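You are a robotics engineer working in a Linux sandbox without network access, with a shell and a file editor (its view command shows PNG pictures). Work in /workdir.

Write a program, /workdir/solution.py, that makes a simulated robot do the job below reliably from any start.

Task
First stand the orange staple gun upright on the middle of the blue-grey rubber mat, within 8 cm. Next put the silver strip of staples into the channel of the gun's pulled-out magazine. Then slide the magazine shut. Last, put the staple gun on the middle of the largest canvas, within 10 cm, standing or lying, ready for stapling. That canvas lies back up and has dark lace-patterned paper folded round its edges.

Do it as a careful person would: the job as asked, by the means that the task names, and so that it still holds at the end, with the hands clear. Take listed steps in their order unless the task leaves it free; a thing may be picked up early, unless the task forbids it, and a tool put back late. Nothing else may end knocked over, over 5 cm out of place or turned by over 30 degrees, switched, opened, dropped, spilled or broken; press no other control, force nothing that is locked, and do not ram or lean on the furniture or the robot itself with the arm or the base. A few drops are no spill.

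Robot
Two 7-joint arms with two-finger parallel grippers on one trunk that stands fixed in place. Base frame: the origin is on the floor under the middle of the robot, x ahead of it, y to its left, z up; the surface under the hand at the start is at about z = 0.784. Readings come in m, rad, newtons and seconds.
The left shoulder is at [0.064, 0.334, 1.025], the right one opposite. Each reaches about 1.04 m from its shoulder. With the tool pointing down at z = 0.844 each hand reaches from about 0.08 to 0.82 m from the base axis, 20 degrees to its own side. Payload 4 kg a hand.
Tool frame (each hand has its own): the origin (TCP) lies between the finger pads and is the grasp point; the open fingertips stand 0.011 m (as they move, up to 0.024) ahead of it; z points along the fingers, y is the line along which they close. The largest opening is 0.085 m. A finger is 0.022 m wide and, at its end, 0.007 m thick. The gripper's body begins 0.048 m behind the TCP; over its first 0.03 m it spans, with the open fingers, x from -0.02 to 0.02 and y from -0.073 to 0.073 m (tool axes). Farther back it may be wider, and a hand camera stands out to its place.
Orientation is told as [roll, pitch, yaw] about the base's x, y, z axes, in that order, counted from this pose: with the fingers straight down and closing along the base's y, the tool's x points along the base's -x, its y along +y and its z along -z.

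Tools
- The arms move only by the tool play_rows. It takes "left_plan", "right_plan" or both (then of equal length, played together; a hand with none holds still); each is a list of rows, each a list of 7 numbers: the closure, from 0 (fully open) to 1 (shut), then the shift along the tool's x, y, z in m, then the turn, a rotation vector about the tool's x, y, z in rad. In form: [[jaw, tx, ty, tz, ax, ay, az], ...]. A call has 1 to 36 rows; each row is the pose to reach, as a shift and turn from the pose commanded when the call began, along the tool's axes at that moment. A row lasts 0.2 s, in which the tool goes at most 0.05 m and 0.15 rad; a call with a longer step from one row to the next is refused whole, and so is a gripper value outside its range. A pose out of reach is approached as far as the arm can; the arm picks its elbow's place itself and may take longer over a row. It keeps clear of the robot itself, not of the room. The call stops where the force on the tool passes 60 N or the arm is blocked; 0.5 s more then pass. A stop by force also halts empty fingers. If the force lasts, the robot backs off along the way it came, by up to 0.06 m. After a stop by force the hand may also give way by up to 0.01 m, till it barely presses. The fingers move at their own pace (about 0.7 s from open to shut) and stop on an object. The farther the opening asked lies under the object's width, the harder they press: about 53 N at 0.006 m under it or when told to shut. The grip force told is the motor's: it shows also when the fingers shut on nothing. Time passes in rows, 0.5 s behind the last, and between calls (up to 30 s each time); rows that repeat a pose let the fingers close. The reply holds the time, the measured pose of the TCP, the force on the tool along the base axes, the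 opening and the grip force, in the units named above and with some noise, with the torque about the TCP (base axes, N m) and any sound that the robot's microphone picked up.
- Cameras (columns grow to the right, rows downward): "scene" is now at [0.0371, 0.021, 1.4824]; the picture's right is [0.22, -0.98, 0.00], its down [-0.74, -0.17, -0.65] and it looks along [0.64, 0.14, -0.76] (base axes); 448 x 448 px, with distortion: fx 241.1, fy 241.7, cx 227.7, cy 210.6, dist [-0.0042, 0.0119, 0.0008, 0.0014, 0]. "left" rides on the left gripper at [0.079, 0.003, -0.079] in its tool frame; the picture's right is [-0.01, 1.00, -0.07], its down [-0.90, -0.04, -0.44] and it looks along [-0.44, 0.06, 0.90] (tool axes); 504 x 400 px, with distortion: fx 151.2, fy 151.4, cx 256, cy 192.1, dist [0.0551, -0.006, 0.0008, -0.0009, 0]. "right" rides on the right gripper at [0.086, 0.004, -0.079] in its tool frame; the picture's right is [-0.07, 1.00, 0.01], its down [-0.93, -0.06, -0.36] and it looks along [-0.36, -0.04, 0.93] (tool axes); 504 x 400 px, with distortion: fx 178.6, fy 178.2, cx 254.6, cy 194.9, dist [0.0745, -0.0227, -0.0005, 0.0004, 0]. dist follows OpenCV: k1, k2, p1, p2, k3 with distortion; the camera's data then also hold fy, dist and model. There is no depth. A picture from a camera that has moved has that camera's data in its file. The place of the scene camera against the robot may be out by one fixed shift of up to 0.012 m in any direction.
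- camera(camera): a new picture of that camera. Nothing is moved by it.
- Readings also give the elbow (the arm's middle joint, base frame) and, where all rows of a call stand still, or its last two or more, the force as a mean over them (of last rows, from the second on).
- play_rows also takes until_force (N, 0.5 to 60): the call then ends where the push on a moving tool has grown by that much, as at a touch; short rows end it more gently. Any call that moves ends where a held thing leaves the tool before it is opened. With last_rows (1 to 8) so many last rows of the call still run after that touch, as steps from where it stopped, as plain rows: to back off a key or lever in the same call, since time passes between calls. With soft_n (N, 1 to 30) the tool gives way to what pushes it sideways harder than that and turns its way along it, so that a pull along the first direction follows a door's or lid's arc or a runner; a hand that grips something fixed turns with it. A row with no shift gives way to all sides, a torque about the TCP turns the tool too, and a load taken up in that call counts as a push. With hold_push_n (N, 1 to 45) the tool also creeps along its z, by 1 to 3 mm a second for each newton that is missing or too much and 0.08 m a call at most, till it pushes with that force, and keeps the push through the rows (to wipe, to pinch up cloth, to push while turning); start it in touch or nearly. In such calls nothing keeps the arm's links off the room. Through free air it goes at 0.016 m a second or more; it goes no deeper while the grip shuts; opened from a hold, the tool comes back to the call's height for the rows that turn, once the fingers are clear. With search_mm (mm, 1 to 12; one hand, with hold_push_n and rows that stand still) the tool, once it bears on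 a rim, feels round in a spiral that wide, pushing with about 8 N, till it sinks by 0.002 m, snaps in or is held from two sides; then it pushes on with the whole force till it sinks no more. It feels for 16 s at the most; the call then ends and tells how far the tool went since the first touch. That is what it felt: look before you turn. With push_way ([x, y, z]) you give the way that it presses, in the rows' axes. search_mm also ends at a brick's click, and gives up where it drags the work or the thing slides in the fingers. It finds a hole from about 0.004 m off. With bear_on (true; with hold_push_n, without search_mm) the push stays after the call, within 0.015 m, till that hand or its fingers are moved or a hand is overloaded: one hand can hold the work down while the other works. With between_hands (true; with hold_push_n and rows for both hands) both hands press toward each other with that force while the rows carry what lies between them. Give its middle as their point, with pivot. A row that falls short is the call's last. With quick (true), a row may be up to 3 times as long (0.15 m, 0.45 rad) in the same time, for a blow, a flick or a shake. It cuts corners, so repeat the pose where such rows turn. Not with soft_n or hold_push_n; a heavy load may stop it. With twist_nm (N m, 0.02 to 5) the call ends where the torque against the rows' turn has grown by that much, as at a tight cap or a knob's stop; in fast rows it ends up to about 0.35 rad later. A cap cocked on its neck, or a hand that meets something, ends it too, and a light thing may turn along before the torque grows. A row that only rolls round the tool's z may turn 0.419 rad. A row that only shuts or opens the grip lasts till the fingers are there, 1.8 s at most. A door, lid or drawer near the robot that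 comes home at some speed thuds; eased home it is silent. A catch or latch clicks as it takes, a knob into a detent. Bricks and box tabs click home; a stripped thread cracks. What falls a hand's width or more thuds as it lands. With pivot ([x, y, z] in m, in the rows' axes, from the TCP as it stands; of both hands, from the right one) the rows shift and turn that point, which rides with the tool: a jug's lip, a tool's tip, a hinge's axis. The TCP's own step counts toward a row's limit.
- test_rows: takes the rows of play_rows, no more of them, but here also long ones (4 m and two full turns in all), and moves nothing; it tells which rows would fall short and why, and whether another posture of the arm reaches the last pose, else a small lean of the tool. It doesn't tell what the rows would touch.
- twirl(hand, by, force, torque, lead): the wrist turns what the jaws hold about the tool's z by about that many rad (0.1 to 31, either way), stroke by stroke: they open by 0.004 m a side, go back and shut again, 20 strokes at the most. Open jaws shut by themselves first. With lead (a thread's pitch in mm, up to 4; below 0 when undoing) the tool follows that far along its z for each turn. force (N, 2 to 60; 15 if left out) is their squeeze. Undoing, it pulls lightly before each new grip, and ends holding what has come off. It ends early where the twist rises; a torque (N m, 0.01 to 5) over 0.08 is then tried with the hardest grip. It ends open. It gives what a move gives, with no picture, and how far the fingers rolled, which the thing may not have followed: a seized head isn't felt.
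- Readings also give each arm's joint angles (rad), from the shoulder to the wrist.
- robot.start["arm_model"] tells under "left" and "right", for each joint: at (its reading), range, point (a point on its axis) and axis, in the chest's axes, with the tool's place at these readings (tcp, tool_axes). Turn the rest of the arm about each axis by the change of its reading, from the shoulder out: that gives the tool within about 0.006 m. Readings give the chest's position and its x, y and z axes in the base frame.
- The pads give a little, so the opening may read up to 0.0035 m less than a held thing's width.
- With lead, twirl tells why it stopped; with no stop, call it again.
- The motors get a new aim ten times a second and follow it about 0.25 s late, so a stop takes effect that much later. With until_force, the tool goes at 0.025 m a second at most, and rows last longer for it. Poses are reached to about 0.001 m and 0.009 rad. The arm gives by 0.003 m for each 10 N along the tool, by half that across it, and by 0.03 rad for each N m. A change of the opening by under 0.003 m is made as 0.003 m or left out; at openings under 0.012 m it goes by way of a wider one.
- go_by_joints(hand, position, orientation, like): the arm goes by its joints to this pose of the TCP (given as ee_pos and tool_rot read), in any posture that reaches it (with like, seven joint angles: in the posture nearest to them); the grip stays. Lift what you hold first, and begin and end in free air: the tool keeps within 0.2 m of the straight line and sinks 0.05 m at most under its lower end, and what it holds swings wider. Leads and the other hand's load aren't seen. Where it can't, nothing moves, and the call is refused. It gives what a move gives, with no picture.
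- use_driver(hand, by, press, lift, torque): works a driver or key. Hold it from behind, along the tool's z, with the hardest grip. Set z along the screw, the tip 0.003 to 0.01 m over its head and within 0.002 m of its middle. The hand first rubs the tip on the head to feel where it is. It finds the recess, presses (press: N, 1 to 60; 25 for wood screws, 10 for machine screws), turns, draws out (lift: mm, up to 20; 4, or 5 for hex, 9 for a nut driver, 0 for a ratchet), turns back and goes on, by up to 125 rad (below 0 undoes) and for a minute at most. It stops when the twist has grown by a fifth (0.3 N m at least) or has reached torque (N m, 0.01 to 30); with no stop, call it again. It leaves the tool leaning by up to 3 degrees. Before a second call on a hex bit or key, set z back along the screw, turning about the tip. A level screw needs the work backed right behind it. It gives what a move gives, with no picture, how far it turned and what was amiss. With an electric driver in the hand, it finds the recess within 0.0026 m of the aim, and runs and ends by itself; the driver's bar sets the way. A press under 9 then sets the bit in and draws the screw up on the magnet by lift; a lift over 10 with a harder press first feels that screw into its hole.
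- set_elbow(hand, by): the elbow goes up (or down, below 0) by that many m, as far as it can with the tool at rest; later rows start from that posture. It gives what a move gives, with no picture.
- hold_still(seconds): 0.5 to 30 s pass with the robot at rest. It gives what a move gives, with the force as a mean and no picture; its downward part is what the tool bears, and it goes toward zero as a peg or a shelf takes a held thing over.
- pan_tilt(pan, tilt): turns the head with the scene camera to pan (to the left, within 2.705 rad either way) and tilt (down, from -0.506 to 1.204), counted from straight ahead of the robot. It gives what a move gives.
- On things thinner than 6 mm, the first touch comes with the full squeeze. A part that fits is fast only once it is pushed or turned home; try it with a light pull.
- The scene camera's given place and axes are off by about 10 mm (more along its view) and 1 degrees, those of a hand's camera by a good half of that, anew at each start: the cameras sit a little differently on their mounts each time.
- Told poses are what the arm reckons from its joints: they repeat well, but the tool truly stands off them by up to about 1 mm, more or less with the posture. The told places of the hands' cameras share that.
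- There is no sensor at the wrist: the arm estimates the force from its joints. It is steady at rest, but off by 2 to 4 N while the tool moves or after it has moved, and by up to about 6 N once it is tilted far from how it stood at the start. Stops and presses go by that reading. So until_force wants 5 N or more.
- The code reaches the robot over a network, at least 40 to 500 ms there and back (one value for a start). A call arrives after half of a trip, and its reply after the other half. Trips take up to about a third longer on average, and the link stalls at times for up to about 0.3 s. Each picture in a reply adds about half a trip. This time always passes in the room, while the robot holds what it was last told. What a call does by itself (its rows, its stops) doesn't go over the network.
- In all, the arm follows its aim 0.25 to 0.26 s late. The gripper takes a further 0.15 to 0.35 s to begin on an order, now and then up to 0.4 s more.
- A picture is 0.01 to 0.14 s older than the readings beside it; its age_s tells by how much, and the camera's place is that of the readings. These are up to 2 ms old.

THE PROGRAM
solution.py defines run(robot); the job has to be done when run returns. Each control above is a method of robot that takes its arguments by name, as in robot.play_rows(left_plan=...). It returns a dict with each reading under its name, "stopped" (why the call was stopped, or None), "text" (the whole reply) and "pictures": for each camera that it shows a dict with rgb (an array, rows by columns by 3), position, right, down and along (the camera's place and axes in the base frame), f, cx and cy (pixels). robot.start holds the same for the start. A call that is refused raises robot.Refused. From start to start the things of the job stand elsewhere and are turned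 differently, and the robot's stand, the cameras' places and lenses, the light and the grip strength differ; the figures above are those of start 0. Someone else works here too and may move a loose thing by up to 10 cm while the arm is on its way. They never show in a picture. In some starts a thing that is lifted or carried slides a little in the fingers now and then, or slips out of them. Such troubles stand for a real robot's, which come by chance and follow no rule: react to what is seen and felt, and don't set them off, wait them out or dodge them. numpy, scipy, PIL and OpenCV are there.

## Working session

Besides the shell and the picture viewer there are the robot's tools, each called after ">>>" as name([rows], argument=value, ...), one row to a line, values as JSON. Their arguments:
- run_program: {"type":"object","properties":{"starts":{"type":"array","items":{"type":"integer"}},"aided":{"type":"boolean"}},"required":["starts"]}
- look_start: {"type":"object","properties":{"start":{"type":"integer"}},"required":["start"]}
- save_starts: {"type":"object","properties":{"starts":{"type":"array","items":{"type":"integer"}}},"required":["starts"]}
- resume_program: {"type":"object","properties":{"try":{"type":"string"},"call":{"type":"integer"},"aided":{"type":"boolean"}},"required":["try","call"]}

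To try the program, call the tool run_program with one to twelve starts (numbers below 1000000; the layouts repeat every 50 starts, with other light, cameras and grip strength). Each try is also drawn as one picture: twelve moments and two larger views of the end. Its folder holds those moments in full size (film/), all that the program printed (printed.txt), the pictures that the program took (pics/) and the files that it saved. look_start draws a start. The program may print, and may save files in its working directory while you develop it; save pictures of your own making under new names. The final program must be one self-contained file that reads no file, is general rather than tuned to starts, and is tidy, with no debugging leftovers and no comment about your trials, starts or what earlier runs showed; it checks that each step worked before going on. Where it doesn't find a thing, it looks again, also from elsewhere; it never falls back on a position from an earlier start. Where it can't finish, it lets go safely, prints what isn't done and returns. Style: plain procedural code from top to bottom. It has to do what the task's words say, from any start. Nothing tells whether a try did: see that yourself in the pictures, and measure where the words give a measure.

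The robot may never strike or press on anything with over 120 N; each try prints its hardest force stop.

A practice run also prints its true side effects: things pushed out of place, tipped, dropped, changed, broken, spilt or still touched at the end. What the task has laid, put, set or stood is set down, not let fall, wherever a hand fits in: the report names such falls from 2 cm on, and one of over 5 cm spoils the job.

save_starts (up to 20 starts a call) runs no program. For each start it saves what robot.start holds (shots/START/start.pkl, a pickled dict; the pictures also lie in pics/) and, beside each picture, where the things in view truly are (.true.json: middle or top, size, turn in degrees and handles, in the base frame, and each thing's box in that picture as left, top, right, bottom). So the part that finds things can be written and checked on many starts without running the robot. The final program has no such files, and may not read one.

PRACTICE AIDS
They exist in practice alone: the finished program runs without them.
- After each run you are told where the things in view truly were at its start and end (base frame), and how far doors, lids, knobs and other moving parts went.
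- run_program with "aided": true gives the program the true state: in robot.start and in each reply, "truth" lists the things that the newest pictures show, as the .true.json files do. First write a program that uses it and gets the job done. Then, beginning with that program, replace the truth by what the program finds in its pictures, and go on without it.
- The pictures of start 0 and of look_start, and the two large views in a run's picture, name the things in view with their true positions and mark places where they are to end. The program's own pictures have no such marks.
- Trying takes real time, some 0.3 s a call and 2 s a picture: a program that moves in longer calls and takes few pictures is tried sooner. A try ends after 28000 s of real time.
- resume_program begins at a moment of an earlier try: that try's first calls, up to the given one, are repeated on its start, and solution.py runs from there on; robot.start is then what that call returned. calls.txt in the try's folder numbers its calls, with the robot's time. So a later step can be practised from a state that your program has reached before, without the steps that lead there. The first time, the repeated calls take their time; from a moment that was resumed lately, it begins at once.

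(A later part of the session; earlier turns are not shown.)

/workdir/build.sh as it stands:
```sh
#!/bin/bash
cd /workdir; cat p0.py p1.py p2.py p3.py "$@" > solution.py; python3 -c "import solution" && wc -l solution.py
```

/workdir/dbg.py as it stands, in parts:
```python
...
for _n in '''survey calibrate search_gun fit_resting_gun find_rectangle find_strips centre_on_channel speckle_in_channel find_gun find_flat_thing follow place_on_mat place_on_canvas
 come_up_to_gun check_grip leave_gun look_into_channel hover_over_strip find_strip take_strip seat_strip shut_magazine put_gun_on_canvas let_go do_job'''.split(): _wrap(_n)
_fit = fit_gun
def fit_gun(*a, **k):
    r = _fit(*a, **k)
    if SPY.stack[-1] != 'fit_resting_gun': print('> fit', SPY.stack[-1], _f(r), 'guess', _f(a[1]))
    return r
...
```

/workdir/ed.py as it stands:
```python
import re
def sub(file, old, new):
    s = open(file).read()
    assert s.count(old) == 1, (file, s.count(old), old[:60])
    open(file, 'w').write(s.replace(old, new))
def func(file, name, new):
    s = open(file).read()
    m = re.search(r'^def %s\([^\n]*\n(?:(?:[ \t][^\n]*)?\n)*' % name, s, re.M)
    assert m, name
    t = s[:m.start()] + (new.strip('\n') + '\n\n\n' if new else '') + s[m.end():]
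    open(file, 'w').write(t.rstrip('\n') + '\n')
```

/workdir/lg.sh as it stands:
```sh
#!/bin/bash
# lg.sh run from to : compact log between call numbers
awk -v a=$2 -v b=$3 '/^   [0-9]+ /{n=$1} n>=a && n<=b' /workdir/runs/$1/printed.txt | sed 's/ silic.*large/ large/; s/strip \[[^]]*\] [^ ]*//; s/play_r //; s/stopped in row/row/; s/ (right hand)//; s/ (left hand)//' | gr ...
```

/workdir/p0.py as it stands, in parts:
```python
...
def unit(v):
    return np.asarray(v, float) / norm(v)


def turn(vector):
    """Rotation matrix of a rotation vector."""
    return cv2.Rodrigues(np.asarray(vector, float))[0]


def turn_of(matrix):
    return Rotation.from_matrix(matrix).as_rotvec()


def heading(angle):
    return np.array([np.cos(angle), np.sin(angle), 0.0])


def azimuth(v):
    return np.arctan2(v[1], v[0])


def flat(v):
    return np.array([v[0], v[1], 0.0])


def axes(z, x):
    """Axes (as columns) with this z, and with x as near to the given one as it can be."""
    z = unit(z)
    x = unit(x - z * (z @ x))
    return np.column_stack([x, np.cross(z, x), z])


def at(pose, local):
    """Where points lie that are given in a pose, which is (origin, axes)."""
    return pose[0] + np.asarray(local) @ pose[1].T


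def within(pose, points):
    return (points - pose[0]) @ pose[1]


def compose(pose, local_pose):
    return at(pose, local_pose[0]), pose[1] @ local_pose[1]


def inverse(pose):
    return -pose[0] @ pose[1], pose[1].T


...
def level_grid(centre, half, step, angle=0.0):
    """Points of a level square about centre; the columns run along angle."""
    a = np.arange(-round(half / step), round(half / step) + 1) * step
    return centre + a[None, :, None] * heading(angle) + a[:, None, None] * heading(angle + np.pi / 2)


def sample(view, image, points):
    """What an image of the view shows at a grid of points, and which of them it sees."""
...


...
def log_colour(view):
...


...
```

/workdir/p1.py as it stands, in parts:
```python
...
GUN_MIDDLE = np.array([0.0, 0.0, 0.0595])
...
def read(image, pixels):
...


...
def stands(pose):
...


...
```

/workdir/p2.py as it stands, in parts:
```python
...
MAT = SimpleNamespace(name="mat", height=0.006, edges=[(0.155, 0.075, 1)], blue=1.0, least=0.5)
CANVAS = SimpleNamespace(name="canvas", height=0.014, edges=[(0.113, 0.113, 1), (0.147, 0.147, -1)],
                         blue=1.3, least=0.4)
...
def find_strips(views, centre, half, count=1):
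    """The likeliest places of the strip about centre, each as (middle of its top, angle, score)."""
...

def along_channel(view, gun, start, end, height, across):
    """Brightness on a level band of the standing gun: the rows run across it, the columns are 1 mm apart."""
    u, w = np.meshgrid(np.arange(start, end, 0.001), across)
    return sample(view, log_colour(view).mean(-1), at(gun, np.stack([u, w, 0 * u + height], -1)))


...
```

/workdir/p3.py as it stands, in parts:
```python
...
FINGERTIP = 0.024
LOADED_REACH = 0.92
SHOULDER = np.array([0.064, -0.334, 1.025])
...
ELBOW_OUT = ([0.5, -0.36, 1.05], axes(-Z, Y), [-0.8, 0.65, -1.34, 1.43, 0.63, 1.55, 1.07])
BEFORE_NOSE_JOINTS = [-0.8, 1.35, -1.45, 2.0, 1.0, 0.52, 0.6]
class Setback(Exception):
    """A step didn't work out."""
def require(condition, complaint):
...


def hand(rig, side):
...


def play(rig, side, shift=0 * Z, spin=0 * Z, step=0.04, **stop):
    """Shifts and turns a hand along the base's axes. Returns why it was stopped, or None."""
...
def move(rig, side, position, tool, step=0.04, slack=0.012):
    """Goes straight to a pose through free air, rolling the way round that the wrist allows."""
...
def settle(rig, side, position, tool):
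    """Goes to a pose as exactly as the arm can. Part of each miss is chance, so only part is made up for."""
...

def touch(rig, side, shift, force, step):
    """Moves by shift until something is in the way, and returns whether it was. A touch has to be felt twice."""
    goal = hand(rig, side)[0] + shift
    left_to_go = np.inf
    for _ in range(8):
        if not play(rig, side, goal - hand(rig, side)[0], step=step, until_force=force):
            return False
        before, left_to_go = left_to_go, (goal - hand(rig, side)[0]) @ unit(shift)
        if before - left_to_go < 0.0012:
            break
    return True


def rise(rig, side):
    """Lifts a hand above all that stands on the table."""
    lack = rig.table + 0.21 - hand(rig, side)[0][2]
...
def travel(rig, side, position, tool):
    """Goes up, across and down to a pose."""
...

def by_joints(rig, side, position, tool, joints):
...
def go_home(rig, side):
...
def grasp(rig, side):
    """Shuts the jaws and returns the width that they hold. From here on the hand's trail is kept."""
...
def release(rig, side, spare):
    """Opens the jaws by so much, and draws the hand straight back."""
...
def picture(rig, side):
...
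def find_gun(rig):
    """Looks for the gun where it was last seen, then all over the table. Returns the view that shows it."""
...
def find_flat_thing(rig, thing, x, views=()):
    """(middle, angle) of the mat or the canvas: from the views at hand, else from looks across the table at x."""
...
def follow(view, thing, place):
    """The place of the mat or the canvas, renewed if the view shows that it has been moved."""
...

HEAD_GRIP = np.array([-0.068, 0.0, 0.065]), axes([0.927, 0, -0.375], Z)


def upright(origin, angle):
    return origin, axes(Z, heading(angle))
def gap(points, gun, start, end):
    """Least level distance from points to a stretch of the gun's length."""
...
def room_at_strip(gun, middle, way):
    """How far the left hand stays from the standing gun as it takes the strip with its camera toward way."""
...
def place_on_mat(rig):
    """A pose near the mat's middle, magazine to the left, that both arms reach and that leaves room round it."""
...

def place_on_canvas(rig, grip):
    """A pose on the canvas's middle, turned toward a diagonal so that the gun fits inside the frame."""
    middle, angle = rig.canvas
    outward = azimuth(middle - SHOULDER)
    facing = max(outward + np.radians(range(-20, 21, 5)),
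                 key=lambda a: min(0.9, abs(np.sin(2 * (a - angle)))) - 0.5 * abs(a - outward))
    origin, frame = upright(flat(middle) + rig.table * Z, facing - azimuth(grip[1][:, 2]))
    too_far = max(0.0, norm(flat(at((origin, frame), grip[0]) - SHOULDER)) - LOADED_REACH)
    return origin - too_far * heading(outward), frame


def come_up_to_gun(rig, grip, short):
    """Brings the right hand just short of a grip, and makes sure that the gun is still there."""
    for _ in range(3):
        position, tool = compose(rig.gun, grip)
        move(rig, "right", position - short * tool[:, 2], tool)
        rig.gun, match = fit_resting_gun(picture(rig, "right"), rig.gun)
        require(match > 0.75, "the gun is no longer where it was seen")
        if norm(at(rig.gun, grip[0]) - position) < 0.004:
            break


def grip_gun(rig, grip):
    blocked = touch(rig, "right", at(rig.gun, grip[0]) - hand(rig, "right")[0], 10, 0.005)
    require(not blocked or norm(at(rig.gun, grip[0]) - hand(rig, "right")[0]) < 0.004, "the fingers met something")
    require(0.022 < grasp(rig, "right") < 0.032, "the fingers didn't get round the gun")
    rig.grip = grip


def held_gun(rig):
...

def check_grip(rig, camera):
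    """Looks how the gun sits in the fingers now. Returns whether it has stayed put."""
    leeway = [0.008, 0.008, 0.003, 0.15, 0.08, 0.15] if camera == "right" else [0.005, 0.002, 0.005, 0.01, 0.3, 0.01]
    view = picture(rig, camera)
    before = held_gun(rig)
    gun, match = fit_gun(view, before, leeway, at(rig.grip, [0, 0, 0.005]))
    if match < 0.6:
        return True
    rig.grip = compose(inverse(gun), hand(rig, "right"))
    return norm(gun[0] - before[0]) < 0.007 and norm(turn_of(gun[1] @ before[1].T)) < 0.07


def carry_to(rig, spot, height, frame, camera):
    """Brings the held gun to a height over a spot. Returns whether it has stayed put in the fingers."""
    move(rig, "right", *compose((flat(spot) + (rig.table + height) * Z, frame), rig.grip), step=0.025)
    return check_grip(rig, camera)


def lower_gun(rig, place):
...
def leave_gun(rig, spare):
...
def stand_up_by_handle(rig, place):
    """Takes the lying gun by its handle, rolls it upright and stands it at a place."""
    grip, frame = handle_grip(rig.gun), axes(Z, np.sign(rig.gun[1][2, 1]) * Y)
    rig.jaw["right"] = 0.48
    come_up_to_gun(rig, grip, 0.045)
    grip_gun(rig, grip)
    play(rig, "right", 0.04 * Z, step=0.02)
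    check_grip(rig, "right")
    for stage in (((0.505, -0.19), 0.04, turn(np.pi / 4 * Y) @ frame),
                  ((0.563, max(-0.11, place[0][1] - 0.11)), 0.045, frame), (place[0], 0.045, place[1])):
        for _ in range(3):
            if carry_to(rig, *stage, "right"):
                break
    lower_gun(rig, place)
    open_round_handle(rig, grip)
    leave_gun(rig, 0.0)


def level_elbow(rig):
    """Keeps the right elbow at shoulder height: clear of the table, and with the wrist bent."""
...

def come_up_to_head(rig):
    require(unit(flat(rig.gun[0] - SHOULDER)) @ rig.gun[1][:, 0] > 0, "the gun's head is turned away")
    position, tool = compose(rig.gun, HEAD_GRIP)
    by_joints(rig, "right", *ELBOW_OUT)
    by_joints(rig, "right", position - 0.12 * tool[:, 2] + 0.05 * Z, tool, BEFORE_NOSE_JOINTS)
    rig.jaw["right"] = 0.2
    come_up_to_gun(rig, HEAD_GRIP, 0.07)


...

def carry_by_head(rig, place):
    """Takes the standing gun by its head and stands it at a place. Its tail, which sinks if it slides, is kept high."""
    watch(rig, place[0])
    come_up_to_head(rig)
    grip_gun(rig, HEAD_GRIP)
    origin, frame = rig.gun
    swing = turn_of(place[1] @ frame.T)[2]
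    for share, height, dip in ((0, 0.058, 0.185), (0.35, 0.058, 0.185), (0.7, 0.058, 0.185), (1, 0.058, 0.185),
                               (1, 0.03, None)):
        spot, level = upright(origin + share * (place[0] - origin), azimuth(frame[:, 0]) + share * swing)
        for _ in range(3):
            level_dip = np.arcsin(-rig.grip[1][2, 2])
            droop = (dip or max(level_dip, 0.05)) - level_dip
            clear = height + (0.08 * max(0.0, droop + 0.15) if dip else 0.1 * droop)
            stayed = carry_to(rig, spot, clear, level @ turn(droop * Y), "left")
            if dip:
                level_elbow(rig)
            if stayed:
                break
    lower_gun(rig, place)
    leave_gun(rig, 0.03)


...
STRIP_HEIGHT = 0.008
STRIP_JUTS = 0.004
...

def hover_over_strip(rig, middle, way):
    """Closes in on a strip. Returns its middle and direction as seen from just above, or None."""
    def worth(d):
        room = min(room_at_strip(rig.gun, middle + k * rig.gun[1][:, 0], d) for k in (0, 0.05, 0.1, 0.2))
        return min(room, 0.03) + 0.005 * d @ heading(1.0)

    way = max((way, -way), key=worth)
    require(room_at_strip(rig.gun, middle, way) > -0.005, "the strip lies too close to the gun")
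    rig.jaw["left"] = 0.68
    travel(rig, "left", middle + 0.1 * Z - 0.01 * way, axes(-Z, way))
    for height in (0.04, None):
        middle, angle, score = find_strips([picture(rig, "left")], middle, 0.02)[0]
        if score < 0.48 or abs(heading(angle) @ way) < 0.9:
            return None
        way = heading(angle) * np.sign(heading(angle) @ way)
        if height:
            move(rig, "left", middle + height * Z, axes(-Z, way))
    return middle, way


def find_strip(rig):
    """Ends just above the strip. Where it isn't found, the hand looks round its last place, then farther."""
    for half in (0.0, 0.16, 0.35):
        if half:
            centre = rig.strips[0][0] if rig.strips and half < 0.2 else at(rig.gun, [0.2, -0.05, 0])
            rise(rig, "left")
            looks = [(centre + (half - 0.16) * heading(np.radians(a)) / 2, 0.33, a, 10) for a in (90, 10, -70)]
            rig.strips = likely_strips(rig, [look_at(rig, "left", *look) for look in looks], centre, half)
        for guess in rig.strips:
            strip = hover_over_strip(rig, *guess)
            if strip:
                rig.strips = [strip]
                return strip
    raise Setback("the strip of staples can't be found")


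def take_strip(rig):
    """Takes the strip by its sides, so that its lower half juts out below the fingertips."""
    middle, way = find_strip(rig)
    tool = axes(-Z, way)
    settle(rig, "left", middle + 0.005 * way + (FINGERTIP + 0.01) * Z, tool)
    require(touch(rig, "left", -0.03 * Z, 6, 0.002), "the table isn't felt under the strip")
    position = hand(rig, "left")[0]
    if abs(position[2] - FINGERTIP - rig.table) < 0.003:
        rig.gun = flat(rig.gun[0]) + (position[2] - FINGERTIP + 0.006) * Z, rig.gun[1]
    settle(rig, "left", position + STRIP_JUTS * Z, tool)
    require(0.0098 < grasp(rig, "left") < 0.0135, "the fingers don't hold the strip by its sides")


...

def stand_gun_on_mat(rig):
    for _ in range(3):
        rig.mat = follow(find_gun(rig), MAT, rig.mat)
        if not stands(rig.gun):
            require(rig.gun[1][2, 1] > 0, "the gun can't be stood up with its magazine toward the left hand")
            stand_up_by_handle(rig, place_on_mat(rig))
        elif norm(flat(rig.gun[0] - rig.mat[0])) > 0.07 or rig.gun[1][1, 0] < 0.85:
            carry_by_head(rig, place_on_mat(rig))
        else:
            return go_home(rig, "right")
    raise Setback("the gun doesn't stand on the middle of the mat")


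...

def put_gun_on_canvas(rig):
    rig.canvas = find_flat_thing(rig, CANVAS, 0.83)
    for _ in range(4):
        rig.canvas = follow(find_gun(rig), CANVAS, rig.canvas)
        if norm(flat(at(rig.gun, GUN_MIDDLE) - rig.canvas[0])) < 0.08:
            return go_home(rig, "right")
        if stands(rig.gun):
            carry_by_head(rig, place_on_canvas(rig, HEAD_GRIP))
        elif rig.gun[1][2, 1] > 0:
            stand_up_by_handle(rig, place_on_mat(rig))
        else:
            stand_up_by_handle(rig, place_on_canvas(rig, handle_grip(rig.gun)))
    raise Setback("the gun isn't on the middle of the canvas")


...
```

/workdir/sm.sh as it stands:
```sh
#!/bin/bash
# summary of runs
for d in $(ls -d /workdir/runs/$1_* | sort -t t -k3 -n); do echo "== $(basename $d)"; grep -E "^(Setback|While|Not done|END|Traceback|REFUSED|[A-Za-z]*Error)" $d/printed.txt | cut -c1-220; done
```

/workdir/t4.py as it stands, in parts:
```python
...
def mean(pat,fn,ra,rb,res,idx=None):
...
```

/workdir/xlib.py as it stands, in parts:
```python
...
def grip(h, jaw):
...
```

```bash
cd /workdir && mkdir -p old/v3 && cp p?.py old/v3/ && python3 - <<'E'
from ed import *
sub('p3.py','LOADED_REACH = 0.92','LOADED_REACH = 0.942')
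sub('p3.py','''HEAD_GRIP = np.array([-0.068, 0.0, 0.065]), axes([0.927, 0, -0.375], Z)
''','''HEAD_GRIP = np.array([-0.068, 0.0, 0.065]), axes([0.927, 0, -0.375], Z)
LEVER_FROM_FRONT = np.array([-0.022, 0.0, 0.131]), HEAD_GRIP[1]
LEVER_FROM_ABOVE = np.array([-0.002, 0.0, 0.136]), axes(-Z, -X)
''')
func('p3.py','touch','''
def touch(rig, side, shift, force, step):
    """Moves by shift until something is in the way, and returns whether it was. A touch has to be felt twice."""
    goal = hand(rig, side)[0] + shift
    left_to_go = np.inf
    for _ in range(8):
        stopped = play(rig, side, goal - hand(rig, side)[0], step=step, until_force=force)
        if not stopped:
            return False
        require("blocked" not in stopped, f"the {side} arm is blocked")
        before, left_to_go = left_to_go, (goal - hand(rig, side)[0]) @ unit(shift)
        if before - left_to_go < 0.0012:
            break
    return True
''')
func('p3.py','check_grip','''
def check_grip(rig):
    """Looks how the handle sits in the fingers now. Returns whether it has stayed put."""
    view = picture(rig, "right")
    before = held_gun(rig)
    gun, match = fit_gun(view, before, [0.008, 0.008, 0.003, 0.15, 0.08, 0.15], at(rig.grip, [0, 0, 0.005]))
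    if match < 0.6:
        return True
    rig.grip = compose(inverse(gun), hand(rig, "right"))
    return norm(gun[0] - before[0]) < 0.007 and norm(turn_of(gun[1] @ before[1].T)) < 0.07
''')
func('p3.py','carry_to','''
def carry_to(rig, spot, height, frame):
    move(rig, "right", *compose((flat(spot) + (rig.table + height) * Z, frame), rig.grip), step=0.025)
''')
sub('p3.py','    check_grip(rig, "right")\n','    check_grip(rig)\n')
sub('p3.py','''            if carry_to(rig, *stage, "right"):
''','''            carry_to(rig, *stage)
            if check_grip(rig):
''')
func('p3.py','come_up_to_head','''
def come_from_front(rig, grip):
    """Brings the right hand before the standing gun's head, with the elbow out."""
    position, tool = compose(rig.gun, grip)
    by_joints(rig, "right", *ELBOW_OUT)
    by_joints(rig, "right", at(rig.gun, [-0.18, 0, 0.17]), tool, BEFORE_NOSE_JOINTS)
    rig.jaw["right"] = 0.2
    come_up_to_gun(rig, grip, 0.138 + grip[0][0])
''')
sub('p3.py','''    position, tool = compose(rig.gun, grip)
    by_joints(rig, "right", *ELBOW_OUT)
    by_joints(rig, "right", at(rig.gun, [-0.18, 0, 0.17]), tool, BEFORE''','''    by_joints(rig, "right", *ELBOW_OUT)
    by_joints(rig, "right", at(rig.gun, [-0.18, 0, 0.17]), rig.gun[1] @ grip[1], BEFORE''')
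sub('p3.py','come_up_to_head(rig)\n    tool','come_from_front(rig, HEAD_GRIP)\n    tool')
func('p3.py','watch','')
func('p3.py','carry_by_head','''
def carry_by_lever(rig, grip, place):
    """Takes the standing gun by the sides of its lever, where it hangs level, and stands it at a place."""
    if grip is LEVER_FROM_FRONT:
        come_from_front(rig, grip)
    else:
        rig.jaw["right"] = 0.2
        come_up_to_gun(rig, grip, 0.07)
    grip_gun(rig, grip)
    play(rig, "right", 0.03 * Z, step=0.01)
    origin, frame = rig.gun
    swing = turn_of(place[1] @ frame.T)
    for share in (0, 0.35, 0.7, 1):
        if grip is LEVER_FROM_FRONT:
            level_elbow(rig)
        carry_to(rig, origin + share * (place[0] - origin), 0.055, turn(share * swing) @ frame)
    lower_gun(rig, place)
    leave_gun(rig, 0.03)
''')
func('p3.py','place_on_canvas','''
def place_on_canvas(rig, grip):
    """A pose near the canvas's middle that the loaded arm reaches and in which the gun fits inside the frame."""
    middle, angle = rig.canvas

    def worth(gun):
        corners = within(upright(middle, angle), at(gun, list(product((-0.093, 0.108), (-0.013, 0.013), [0]))))
        position, tool = compose(gun, grip)
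        wrist = position - 0.31 * tool[:, 2]
        strain = max(0.0, norm(flat(position - SHOULDER)) - LOADED_REACH, norm(flat(wrist - SHOULDER)) - 0.69)
        return -min(np.abs(corners[:, :2]).max(), 0.125) - 5 * strain - 0.1 * norm(flat(gun[0] - middle))

    facings = azimuth(middle - SHOULDER) - azimuth(grip[1][:, 2]) + np.radians(range(-20, 26, 5))
    spots = level_grid(flat(middle) + rig.table * Z, 0.06, 0.005).reshape(-1, 3)
    return max((upright(spot, facing) for spot, facing in product(spots, facings)), key=worth)
''')
func('p3.py','stand_gun_on_mat','''
def ready_on_mat(rig):
    """Whether the gun stands on the mat's middle with its magazine toward the left hand."""
    return stands(rig.gun) and norm(flat(rig.gun[0] - rig.mat[0])) < 0.07 and rig.gun[1][1, 0] > 0.85


def bring_to_mat(rig):
    origin, frame = place_on_mat(rig)
    if stands(rig.gun):
        carry_by_lever(rig, LEVER_FROM_ABOVE, (origin, frame))
    else:
        stand_up_by_handle(rig, (origin, frame if rig.gun[1][2, 1] > 0 else turn(np.pi * Z) @ frame))


def stand_gun_on_mat(rig):
    for _ in range(4):
        rig.mat = follow(find_gun(rig), MAT, rig.mat)
        if ready_on_mat(rig):
            return go_home(rig, "right")
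        bring_to_mat(rig)
    raise Setback("the gun doesn't stand on the middle of the mat")
''')
func('p3.py','put_gun_on_canvas','''
def put_gun_on_canvas(rig):
    rig.canvas = find_flat_thing(rig, CANVAS, 0.83)
    for _ in range(5):
        rig.canvas = follow(find_gun(rig), CANVAS, rig.canvas)
        if norm(flat(at(rig.gun, GUN_MIDDLE) - rig.canvas[0])) < 0.085:
            return go_home(rig, "right")
        if stands(rig.gun) and (rig.gun[0] - SHOULDER) @ rig.gun[1][:, 0] > 0:
            carry_by_lever(rig, LEVER_FROM_FRONT, place_on_canvas(rig, LEVER_FROM_FRONT))
        else:
            bring_to_mat(rig)
    raise Setback("the gun isn't on the middle of the canvas")
''')
s=open('p3.py').read()
s=s.replace('def place_on_canvas(rig, grip):','def place_on_canvas(rig):').replace('place_on_canvas(rig, LEVER_FROM_FRONT)','place_on_canvas(rig)').replace('position, tool = compose(gun, grip)','position, tool = compose(gun, LEVER_FROM_FRONT)').replace(' - azimuth(grip[1][:, 2]) + np.rad',' + np.rad')
open('p3.py','w').write(s)

# strip
sub('p2.py','''def along_channel(view, gun, start, end, height, across):
    """Brightness on a level band of the standing gun: the rows run across it, the columns are 1 mm apart."""
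    u, w = np.meshgrid(np.arange(start, end, 0.001), across)
    return sample(view, log_colour(view).mean(-1), at(gun, np.stack([u, w, 0 * u + height], -1)))
''','''def band(view, pose, start, end, height, across):
    """Brightness on a level band along a pose's x: the rows run across it, the columns are 1 mm apart."""
    u, w = np.meshgrid(np.arange(start, end, 0.001), across)
    return sample(view, log_colour(view).mean(-1), at(pose, np.stack([u, w, 0 * u + height], -1)))


def face_height(views, middle, way):
    """The height at which two views agree on the strip's speckle: its crown, be that on top or underneath."""
    def agreement(lift):
        greys = [band(view, (middle, axes(Z, way)), -0.038, 0.038, lift, np.linspace(-0.003, 0.003, 7))[0]
                 for view in views]
        fine = [gaussian_filter(grey, 0.7) - gaussian_filter(grey, (0.7, 3)) for grey in greys]
        return np.corrcoef(np.tanh(np.reshape(fine, (2, -1)) / 0.05))[0, 1]

    return middle[2] + max(np.arange(-0.011, 0.011, 0.001), key=agreement)
''')
s=open('p2.py').read(); open('p2.py','w').write(s.replace('along_channel(','band('))
func('p3.py','hover_over_strip','''
def hover_over_strip(rig, middle, way):
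    """Closes in on a strip. Returns its middle, its direction and the height of the face that shows, or None."""
    def worth(d):
        room = min(room_at_strip(rig.gun, middle + k * rig.gun[1][:, 0], d) for k in (0, 0.05, 0.1, 0.2))
        return min(room, 0.03) + 0.005 * d @ heading(1.0)

    way = max((way, -way), key=worth)
    require(room_at_strip(rig.gun, middle, way) > -0.005, "the strip lies too close to the gun")
    rig.jaw["left"] = 0.68
    travel(rig, "left", middle + 0.1 * Z - 0.01 * way, axes(-Z, way))
    views = []
    for height in (0.04, None):
        views.append(picture(rig, "left"))
        middle, angle, score = find_strips(views[-1:], middle, 0.02)[0]
        if score < 0.48 or abs(heading(angle) @ way) < 0.9:
            return None
        way = heading(angle) * np.sign(heading(angle) @ way)
        if height:
            move(rig, "left", middle + height * Z, axes(-Z, way))
    return middle, way, face_height(views, middle, way)
''')
sub('p3.py','rig.strips = [strip]','rig.strips = [strip[:2]]')
func('p3.py','take_strip','''
def roll_strip(rig, foot, way):
    """Takes the strip by its ends and rolls it on to its next face, leaning the hand to where there is room."""
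    def worth(ahead):
        wrist = foot - 0.26 * ahead
        reach = norm(flat(wrist - SHOULDER * [1, -1, 1]))
        room = gap(np.linspace(wrist, foot + 0.08 * ahead, 8), rig.gun, -0.1, 0.1)
        return min(room, wrist[0] - 0.2, reach - 0.25, 0.75 - reach)

    ahead = max(map(heading, np.radians(range(0, 360, 20))), key=worth)
    across = np.cross(Z, way) * np.sign(np.cross(Z, way) @ ahead)
    first, last = leaning(across, -20), leaning(ahead, 60)
    rig.jaw["left"] = 0.0
    travel(rig, "left", foot + 0.02 * Z - 0.017 * first[:, 2], first)
    settle(rig, "left", foot + 0.0065 * Z - 0.017 * first[:, 2] + 0.002 * across, first)
    require(grasp(rig, "left") > 0.05, "the fingers don't hold the strip by its ends")
    move(rig, "left", foot + 0.03 * Z - 0.017 * first[:, 2], first)
    move(rig, "left", foot + 0.03 * Z - 0.017 * last[:, 2], last)
    require(touch(rig, "left", -0.03 * Z, 7, 0.002), "the table isn't felt under the strip")
    release(rig, "left", 0.025)


def take_strip(rig):
    """Takes the strip, crown up, by its sides, so that its lower half juts out below the fingertips."""
    for _ in range(5):
        middle, way, face = find_strip(rig)
        tool = axes(-Z, way)
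        settle(rig, "left", middle + 0.005 * way + (FINGERTIP + 0.01) * Z, tool)
        require(touch(rig, "left", -0.03 * Z, 6, 0.002), "the table isn't felt under the strip")
        position = hand(rig, "left")[0]
        floor = position[2] - FINGERTIP
        if abs(floor - rig.table) < 0.003:
            rig.gun = flat(rig.gun[0]) + (floor + MAT.height) * Z, rig.gun[1]
        if face > floor + STRIP_HEIGHT / 2:
            settle(rig, "left", position + STRIP_JUTS * Z, tool)
            width = grasp(rig, "left")
            require(width < 0.0135, "the fingers don't hold the strip by its sides")
            if width > 0.0098:
                return
        release(rig, "left", 0.009)
        roll_strip(rig, flat(middle) + floor * Z, way)
    raise Setback("the strip doesn't lie with its crown up")
''')
func('p3.py','look_at','''
def leaning(ahead, tilt):
    """A tool that points down, tilted by so many degrees toward ahead, where its camera is."""
    return axes(np.sin(np.radians(tilt)) * ahead - np.cos(np.radians(tilt)) * Z, ahead)


def look_at(rig, side, spot, distance, facing, tilt):
    """A hand's picture of a spot on the table, from a distance, facing and tilted by so many degrees."""
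    tool = leaning(heading(np.radians(facing)), tilt)
    rig.jaw[side] = 0.0
    move(rig, side, flat(spot) + rig.table * Z - tool @ [0.08 - 0.14 * distance, 0, distance - 0.08], tool, slack=1)
    return picture(rig, side)
''')
sub('dbg.py','come_up_to_gun check_grip','face_height roll_strip come_up_to_gun check_grip')
E
./build.sh dbg.py
```

```text
1227 solution.py
```

>>> run_program(starts=[5,2,24,33,4,6], aided=true)

```text
start 5: the program ran to its end; ended at 575 s after 312 calls; force stops 0; side effects: none; picture: runs/024_start5/film.png
truly, at the start (base frame, m): staple gun middle [0.54, -0.257, 0.804], turned 163.0 degrees; iron rest top [0.397, -0.047, 0.795], turned 103.0 degrees; strip of staples middle [0.466, 0.155, 0.793], turned 171.0 degrees; staple channel top [0.488, -0.11, 0.807], turned 163.0 degrees; staple magazine middle [0.493, -0.093, 0.807], slid to 0.0949 (shut 0.0, open 0.095); large canvas middle [0.982, 0.049, 0.798], turned 93.0 degrees; staple gun lever middle [0.617, -0.254, 0.802], turned to -0.0 degrees (shut 0.0, open 27.0); silicone iron rest middle [0.397, -0.047, 0.792], turned 103.0 degrees
truly, at the end (base frame, m): staple gun middle [0.394, -0.068, 0.854], turned 1.0 degrees; iron rest top [0.397, -0.047, 0.795], turned 103.0 degrees; strip of staples middle [0.352, 0.07, 0.793], turned 47.0 degrees; staple channel top [0.391, 0.078, 0.798], turned 1.0 degrees; staple magazine middle [0.391, 0.095, 0.803], slid to 0.0948 (shut 0.0, open 0.095); large canvas middle [0.982, 0.049, 0.798], turned 93.0 degrees; staple gun lever middle [0.394, -0.062, 0.931], turned to -0.0 degrees (shut 0.0, open 27.0); staple box middle [0.61, 0.555, 0.799], turned -112.0 degrees; staple lifter middle [0.664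, 0.456, 0.8], turned -10.0 degrees; silicone iron rest middle [0.397, -0.047, 0.792], turned 103.0 degrees; pine offcut middle [0.581, 0.712, 0.799], turned -26.0 degrees
truly, parts that move: staple magazine slides from 0 (shut) to 95 (open) mm: 94.9 at the start, 94.8 to 94.9 on the way, 94.8 at the end; staple gun lever turns from 0 (shut) to 27 (open) degrees: -0 at the start, -0 to -0 on the way, -0 at the end

start 2: the program ran to its end; ended at 721 s after 335 calls; force stops 0; side effects: none; picture: runs/024_start2/film.png
truly, at the start (base frame, m): staple gun middle [0.522, -0.202, 0.788], turned 166.0 degrees; iron rest top [0.438, 0.076, 0.779], turned 139.0 degrees; strip of staples middle [0.466, 0.299, 0.777], turned -24.0 degrees; staple channel top [0.466, -0.056, 0.791], turned 166.0 degrees; staple magazine middle [0.47, -0.039, 0.791], slid to 0.0948 (shut 0.0, open 0.095); large canvas middle [0.936, 0.154, 0.782], turned 177.0 degrees; silicone iron rest middle [0.438, 0.076, 0.776], turned 139.0 degrees; staple gun lever middle [0.599, -0.196, 0.786], turned to -0.0 degrees (shut 0.0, open 27.0); staple lifter middle [0.63, 0.503, 0.784], turned -2.0 degrees; claw hammer middle [0.704, 0.385, 0.787], turned 7.0 degrees
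truly, at the end (base frame, m): staple gun middle [0.438, 0.065, 0.839], turned 11.0 degrees; iron rest top [0.438, 0.076, 0.779], turned 139.0 degrees; strip of staples middle [13.686, -30.802, -100.003], turned 10.0 degrees; staple channel top [0.428, 0.115, 0.782], turned 11.0 degrees; staple magazine middle [0.425, 0.132, 0.787], slid to 0.0 (shut 0.0, open 0.095); large canvas middle [0.936, 0.154, 0.782], turned 177.0 degrees; staple lifter middle [0.63, 0.503, 0.784], turned -2.0 degrees; staple box middle [0.565, 0.61, 0.783], turned -114.0 degrees; pine offcut middle [0.543, 0.765, 0.783], turned -34.0 degrees; staple gun lever middle [0.437, 0.071, 0.915], turned to -0.0 degrees (shut 0.0, open 27.0); small canvas middle [0.667, -0.612, 0.782], turned -86.0 degrees; teal dotted cotton middle [0.667, -0.613, 0.774], its own corners [[0.521, -0.485, 0.774], [0.539, -0.755, 0.774], [0.81, -0.738, 0.774], [0.792, -0.469, 0.774]], 100% lying open
truly, parts that move: staple magazine slides from 0 (shut) to 95 (open) mm: 94.8 at the start, 0 to 95 on the way, 0 at the end; staple gun lever turns from 0 (shut) to 27 (open) degrees: -0 at the start, -0 to -0 on the way, -0 at the end

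start 24: the program ran to its end; ended at 702 s after 319 calls; force stops 0; side effects: none; picture: runs/024_start24/film.png
truly, at the start (base frame, m): staple gun middle [0.481, -0.322, 0.8], turned -164.0 degrees; iron rest top [0.374, 0.021, 0.792], turned 81.0 degrees; strip of staples middle [0.472, 0.337, 0.79], turned -5.0 degrees; staple channel top [0.437, -0.172, 0.8], turned -164.0 degrees; staple magazine middle [0.443, -0.155, 0.8], slid to 0.095 (shut 0.0, open 0.095); large canvas middle [0.704, -0.049, 0.795], turned 176.0 degrees; silicone iron rest middle [0.374, 0.021, 0.789], turned 81.0 degrees; staple gun lever middle [0.558, -0.322, 0.8], turned to -0.0 degrees (shut 0.0, open 27.0); black lace paper middle [0.702, -0.051, 0.791], its own corners [[0.849, 0.094, 0.803], [0.562, 0.105, 0.808], [0.54, -0.191, 0.786], [0.828, -0.211, 0.805]], 86% lying open; staple lifter middle [0.641, 0.38, 0.797], turned -7.0 degrees
truly, at the end (base frame, m): staple gun middle [0.403, -0.007, 0.851], turned -1.0 degrees; iron rest top [0.374, 0.02, 0.792], turned 81.0 degrees; strip of staples middle [11.079, -31.903, -99.99], turned -2.0 degrees; staple channel top [0.404, 0.044, 0.795], turned -1.0 degrees; staple magazine middle [0.405, 0.061, 0.8], slid to 0.0 (shut 0.0, open 0.095); large canvas middle [0.704, -0.049, 0.795], turned 176.0 degrees; staple box middle [0.588, 0.49, 0.796], turned -129.0 degrees; staple gun lever middle [0.403, -0.001, 0.928], turned to -0.0 degrees (shut 0.0, open 27.0); pine offcut middle [0.606, 0.593, 0.796], turned -1.0 degrees; staple lifter middle [0.641, 0.38, 0.797], turned -7.0 degrees; silicone iron rest middle [0.374, 0.02, 0.789], turned 81.0 degrees; sanding block middle [0.645, 0.731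, 0.801], turned -7.0 degrees
truly, parts that move: staple magazine slides from 0 (shut) to 95 (open) mm: 95 at the start, 0 to 95 on the way, 0 at the end; staple gun lever turns from 0 (shut) to 27 (open) degrees: -0 at the start, -0 to -0 on the way, -0 at the end

start 33: the program ran to its end; ended at 589 s after 332 calls; force stops 0; side effects: none; picture: runs/024_start33/film.png
truly, at the start (base frame, m): staple gun middle [0.568, -0.234, 0.786], turned 170.0 degrees; iron rest top [0.475, 0.029, 0.777], turned 79.0 degrees; strip of staples middle [0.406, 0.215, 0.775], turned -14.0 degrees; staple channel top [0.499, -0.094, 0.789], turned 170.0 degrees; staple magazine middle [0.502, -0.077, 0.789], slid to 0.0949 (shut 0.0, open 0.095); large canvas middle [0.933, 0.084, 0.78], turned 105.0 degrees; staple gun lever middle [0.644, -0.221, 0.784], turned to -0.0 degrees (shut 0.0, open 27.0); silicone iron rest middle [0.475, 0.029, 0.774], turned 79.0 degrees
truly, at the end (base frame, m): staple gun middle [0.474, 0.008, 0.837], turned 1.0 degrees; iron rest top [0.475, 0.029, 0.777], turned 79.0 degrees; strip of staples middle [16.517, -29.479, -100.005], turned -2.0 degrees; staple channel top [0.473, 0.059, 0.78], turned 1.0 degrees; staple magazine middle [0.473, 0.076, 0.785], slid to 0.0 (shut 0.0, open 0.095); large canvas middle [0.933, 0.084, 0.78], turned 105.0 degrees; staple box middle [0.541, 0.573, 0.781], turned -66.0 degrees; staple lifter middle [0.61, 0.485, 0.782], turned 10.0 degrees; pine offcut middle [0.487, 0.711, 0.781], turned -32.0 degrees; staple gun lever middle [0.474, 0.014, 0.913], turned to -0.0 degrees (shut 0.0, open 27.0); silicone iron rest middle [0.475, 0.029, 0.774], turned 79.0 degrees
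truly, parts that move: staple magazine slides from 0 (shut) to 95 (open) mm: 94.9 at the start, 0 to 94.9 on the way, 0 at the end; staple gun lever turns from 0 (shut) to 27 (open) degrees: -0 at the start, -0 to -0 on the way, -0 at the end

start 4: the program ran to its end; ended at 609 s after 312 calls; force stops 0; side effects: none; picture: runs/024_start4/film.png
truly, at the start (base frame, m): staple gun middle [0.508, -0.285, 0.801], turned 165.0 degrees; iron rest top [0.353, -0.088, 0.791], turned 101.0 degrees; strip of staples middle [0.472, 0.324, 0.79], turned 43.0 degrees; staple channel top [0.45, -0.139, 0.804], turned 165.0 degrees; staple magazine middle [0.455, -0.122, 0.804], slid to 0.0948 (shut 0.0, open 0.095); large canvas middle [0.833, 0.012, 0.794], turned -63.0 degrees; silicone iron rest middle [0.353, -0.088, 0.789], turned 101.0 degrees; staple gun lever middle [0.585, -0.278, 0.799], turned to -0.0 degrees (shut 0.0, open 27.0)
truly, at the end (base frame, m): staple gun middle [0.39, -0.109, 0.851], turned 0.0 degrees; iron rest top [0.353, -0.088, 0.791], turned 101.0 degrees; strip of staples middle [13.963, -30.757, -99.99], turned -1.0 degrees; staple channel top [0.391, -0.058, 0.795], turned 0.0 degrees; staple magazine middle [0.391, -0.041, 0.8], slid to -0.0 (shut 0.0, open 0.095); large canvas middle [0.833, 0.012, 0.794], turned -63.0 degrees; staple gun lever middle [0.39, -0.104, 0.928], turned to -0.0 degrees (shut 0.0, open 27.0); staple box middle [0.531, 0.527, 0.796], turned -73.0 degrees; staple lifter middle [0.597, 0.425, 0.797], turned -2.0 degrees; pine offcut middle [0.55, 0.651, 0.796], turned 29.0 degrees; silicone iron rest middle [0.353, -0.088, 0.789], turned 101.0 degrees; sanding block middle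 [0.561, 0.771, 0.801], turned -4.0 degrees
truly, parts that move: staple magazine slides from 0 (shut) to 95 (open) mm: 94.8 at the start, -0 to 95 on the way, -0 at the end; staple gun lever turns from 0 (shut) to 27 (open) degrees: -0 at the start, -0 to -0 on the way, -0 at the end

start 6: the program ran to its end; ended at 467 s after 232 calls; force stops 0; side effects: none; picture: runs/024_start6/film.png
truly, at the start (base frame, m): staple gun middle [0.579, -0.359, 0.798], turned 166.0 degrees; iron rest top [0.531, -0.123, 0.789], turned 80.0 degrees; strip of staples middle [0.343, 0.308, 0.787], turned 14.0 degrees; staple channel top [0.52, -0.215, 0.801], turned 166.0 degrees; staple magazine middle [0.524, -0.198, 0.801], slid to 0.0949 (shut 0.0, open 0.095); large canvas middle [0.935, -0.032, 0.792], turned -169.0 degrees; silicone iron rest middle [0.531, -0.123, 0.786], turned 80.0 degrees; staple gun lever middle [0.656, -0.352, 0.796], turned to -0.0 degrees (shut 0.0, open 27.0)
truly, at the end (base frame, m): staple gun middle [0.53, -0.141, 0.849], turned 0.0 degrees; iron rest top [0.531, -0.123, 0.789], turned 80.0 degrees; strip of staples middle [0.315, 0.249, 0.787], turned 11.0 degrees; staple channel top [0.529, 0.005, 0.792], turned 0.0 degrees; staple magazine middle [0.529, 0.022, 0.797], slid to 0.095 (shut 0.0, open 0.095); large canvas middle [0.935, -0.032, 0.792], turned -169.0 degrees; staple gun lever middle [0.53, -0.135, 0.925], turned to -0.0 degrees (shut 0.0, open 27.0); silicone iron rest middle [0.531, -0.123, 0.786], turned 80.0 degrees; pine offcut middle [0.583, 0.588, 0.793], turned 29.0 degrees; staple box middle [0.603, 0.452, 0.793], turned -82.0 degrees; sanding block middle [0.623, 0.697, 0.798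], turned -4.0 degrees; staple lifter middle [0.686, 0.362, 0.794], turned 0.0 degrees
truly, parts that move: staple magazine slides from 0 (shut) to 95 (open) mm: 94.9 at the start, 94.9 to 95 on the way, 95 at the end; staple gun lever turns from 0 (shut) to 27 (open) degrees: -0 at the start, -0 to -0 on the way, -0 at the end
```

```bash
cd /workdir; ./sm.sh 024 | uniq -c; for r in 024_start24 024_start2; do echo == $r; n=$(grep -B3 -m1 "^Setback while putting" runs/$r/printed.txt | grep -E "^   [0-9]" | tail -1 | awk '{print $1}'); ./lg.sh $r $((n-5)) $((n+1)) 220; done
```

```text
      1 == 024_start2
      8 Setback while putting the gun on the canvas: the fingers didn't get round the gun
      1 Not done: putting the gun on the canvas
      1 END t 721.0 calls 335
      1 == 024_start4
      1 Setback while standing the gun on the mat: the gun is no longer where it was seen
      7 Setback while putting the gun on the canvas: the fingers didn't get round the gun
      1 Not done: putting the gun on the canvas
      1 END t 609.4 calls 312
      1 == 024_start5
      1 Setback while standing the gun on the mat: the right hand lost its hold
      1 Setback while loading the strip: the left hand lost its hold
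      6 Setback while loading the strip: the strip of staples can't be found
      1 Not done: loading the strip, shutting the magazine, putting the gun on the canvas
      1 END t 574.7 calls 312
      1 == 024_start6
      1 Setback while loading the strip: the strip of staples can't be found
      7 Setback while loading the strip: the left hand fell short
      1 Not done: loading the strip, shutting the magazine, putting the gun on the canvas
      1 END t 466.6 calls 232
      1 == 024_start24
      8 Setback while putting the gun on the canvas: the fingers didn't get round the gun
      1 Not done: putting the gun on the canvas
      1 END t 701.6 calls 319
      1 == 024_start33
      8 Setback while putting the gun on the canvas: the fingers didn't get round the gun
      1 Not done: putting the gun on the canvas
      1 END t 589.3 calls 332
== 024_start24
   146 go_by_ R t303 [0.3892, -0.1846, 0.9596] F[3.0, 2.6, -3.7] o0.0852/0 q[-1.2   1.59 -1.73  2.16  0.7   0.76  0.89] el1.02   
   147 R t305 [0.3909, -0.1346, 0.9648] F[3.7, 1.8, -2.2] o0.0680/0 q[-1.08  1.51 -1.68  2.21  0.74  0.58  0.8 ] el1.06   
   149 pic right TRUE ([ 0.395  -0.005   0.7915] rpy[ 0.   0.  88.3])  large [0.704, -0.049, 0.795] 176.0/0
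> come_up_to_gun/fit_resting_gun (([ 0.3963 -0.0042  0.7922] rpy[-0.3 -0.4 88.1]) 0.9116) 0.0s
   150 R t313 [0.3949, -0.0267, 0.923] F[4.2, 2.0, -1.2] o0.0680/0 q[-0.74  1.35 -1.36  2.25  0.89  0.09  0.67] el1.12 10  
   151 R t315 [0.395, -0.0267, 0.9229] F[4.6, 3.8, -1.3] o0.0208/92 q[-0.74  1.35 -1.36  2.25  0.89  0.09  0.66] el1.12   
Setback while putting the gun on the canvas: the fingers didn't get round the gun
   152 R t316 [0.395, -0.0268, 0.9229] F[2.7, 4.6, -1.9] o0.0208/92 q[-0.75  1.35 -1.36  2.25  0.89  0.09  0.67] el1.12 7 row 2: the force on the tool changed by as muc 
== 024_start2
   162 go_by_ R t319 [0.4728, -0.113, 0.9455] F[-0.1, 0.5, 0.6] o0.0847/0 q[-0.81  1.66 -1.74  1.75  0.66  0.99  1.06] el0.99   
   163 R t320 [0.4639, -0.0643, 0.9508] F[-1.6, 2.1, 0.4] o0.0679/0 q[-0.72  1.62 -1.71  1.79  0.69  0.86  1.  ] el1.01   
   165 pic right TRUE ([0.437  0.065  0.7795] rpy[  0.   0. 101.])  large [0.936, 0.154, 0.782] 177.0/0
> come_up_to_gun/fit_resting_gun (([0.4404 0.065  0.778 ] rpy[-1.  -0.4 99.5]) 0.8812) 0.0s
   166 R t328 [0.4417, 0.0426, 0.9088] F[1.1, 2.7, 1.2] o0.0679/0 q[-0.51  1.61 -1.57  1.85  0.81  0.56  0.89] el1.01 10  
   167 R t330 [0.4417, 0.0424, 0.9089] F[0.9, 2.7, 1.2] o0.0209/90 q[-0.51  1.61 -1.57  1.85  0.81  0.56  0.89] el1.01   
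Setback while putting the gun on the canvas: the fingers didn't get round the gun
   168 R t331 [0.4417, 0.0424, 0.9089] F[0.9, 2.8, 1.8] o0.0209/90 q[-0.51  1.61 -1.56  1.85  0.81  0.56  0.89] el1.01 7 row 3: the force on the tool changed by as muc 
```

```bash
cd /workdir && python3 - <<'E'
from ed import *
sub('p3.py','0.022 < grasp(rig, "right") < 0.032','0.018 < grasp(rig, "right") < 0.032')
E
grep -n -E "^(Setback|> .*find_strips|> .*face_h)|pic left" runs/024_start6/printed.txt | sed 's/TRUE.*strip \[/[/; s/ silic.*//' | cut -c1-220 | head -60
```

```text
4:   5 pic left [0.343, 0.308, 0.787] 14.0/0
6:   8 pic left [0.343, 0.308, 0.787] 14.0/0
8:   11 pic left [0.343, 0.308, 0.787] 14.0/0
10:   14 pic left [0.343, 0.308, 0.787] 14.0/0
12:   17 pic left [0.343, 0.308, 0.787] 14.0/0
14:   20 pic left [0.343, 0.308, 0.787] 14.0/0
32:> do_job/find_strips (([0.3428 0.3076 0.7913] 1.8151 1.2344) ([0.6056 0.4864 0.7913] 0.1396 0.3039) ([0.5108 0.5548 0.7913] 2.0246 0.2996)) 6.4s
95:   85 pic left [0.343, 0.308, 0.787] 14.0/0
98:   88 pic left [0.343, 0.308, 0.787] 14.0/0
105:   93 pic left [0.343, 0.308, 0.787] 14.0/0
106:> hover_over_strip/find_strips (([0.3436 0.3076 0.7913] 1.8151 0.8868)) 2.2s
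108:   96 pic left [0.315, 0.249, 0.787] 11.0/0
109:> hover_over_strip/find_strips (([0.3356 0.3028 0.7913] 1.8151 0.1008)) 2.3s
113:   100 pic left [0.315, 0.249, 0.787] 11.0/0
115:   103 pic left [0.315, 0.249, 0.787] 11.0/0
117:   106 pic left [0.315, 0.249, 0.787] 11.0/0
118:> find_strip/find_strips (([0.1964 0.4204 0.7913] 2.2340 0.4133) ([0.3152 0.2476 0.7913] 1.7453 0.3697) ([0.2888 0.4456 0.7913] 1.6755 0.2548)) 1.8s
120:   109 pic left [0.315, 0.249, 0.787] 11.0/0
122:   112 pic left [0.315, 0.249, 0.787] 11.0/0
124:   115 pic left [0.315, 0.249, 0.787] 11.0/0
125:> find_strip/find_strips (([0.8596 0.1058 0.7913] 0.2793 0.4495) ([0.802  0.0938 0.7913] 0.3491 0.4298) ([0.9244 0.1166 0.7913] 0.1396 0.4295)) 6.2s
126:Setback while loading the strip: the strip of staples can't be found
142:   124 pic left [0.315, 0.249, 0.787] 11.0/0
145:   127 pic left [0.315, 0.249, 0.787] 11.0/0
151:   131 pic left [0.315, 0.249, 0.787] 11.0/0
153:   134 pic left [0.315, 0.249, 0.787] 11.0/0
155:   137 pic left [0.315, 0.249, 0.787] 11.0/0
156:> find_strip/find_strips (([0.5245 0.0568 0.7913] 3.0020 0.3551) ([0.6109 0.214  0.7913] 1.6057 0.2994) ([ 0.6589 -0.0608  0.7913] 2.8623 0.2711)) 1.8s
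158:   140 pic left [0.315, 0.249, 0.787] 11.0/0
160:   143 pic left [0.315, 0.249, 0.787] 11.0/0
162:   146 pic left [0.315, 0.249, 0.787] 11.0/0
163:> find_strip/find_strips (([0.8005 0.094  0.7913] 0.3491 0.5197) ([0.8821 0.1108 0.7913] 0.2793 0.4773) ([0.8377 0.1024 0.7913] 0.0698 0.4638)) 6.3s
165:Setback while loading the strip: the left hand fell short
181:   156 pic left [0.315, 0.249, 0.787] 11.0/0
184:   159 pic left [0.315, 0.249, 0.787] 11.0/0
190:Setback while loading the strip: the left hand fell short
206:   170 pic left [0.315, 0.249, 0.787] 11.0/0
209:   173 pic left [0.315, 0.249, 0.787] 11.0/0
215:Setback while loading the strip: the left hand fell short
231:   184 pic left [0.315, 0.249, 0.787] 11.0/0
234:   187 pic left [0.315, 0.249, 0.787] 11.0/0
240:Setback while loading the strip: the left hand fell short
256:   198 pic left [0.315, 0.249, 0.787] 11.0/0
259:   201 pic left [0.315, 0.249, 0.787] 11.0/0
265:Setback while loading the strip: the left hand fell short
281:   212 pic left [0.315, 0.249, 0.787] 11.0/0
284:   215 pic left [0.315, 0.249, 0.787] 11.0/0
290:Setback while loading the strip: the left hand fell short
306:   226 pic left [0.315, 0.249, 0.787] 11.0/0
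309:   229 pic left [0.315, 0.249, 0.787] 11.0/0
315:Setback while loading the strip: the left hand fell short
```

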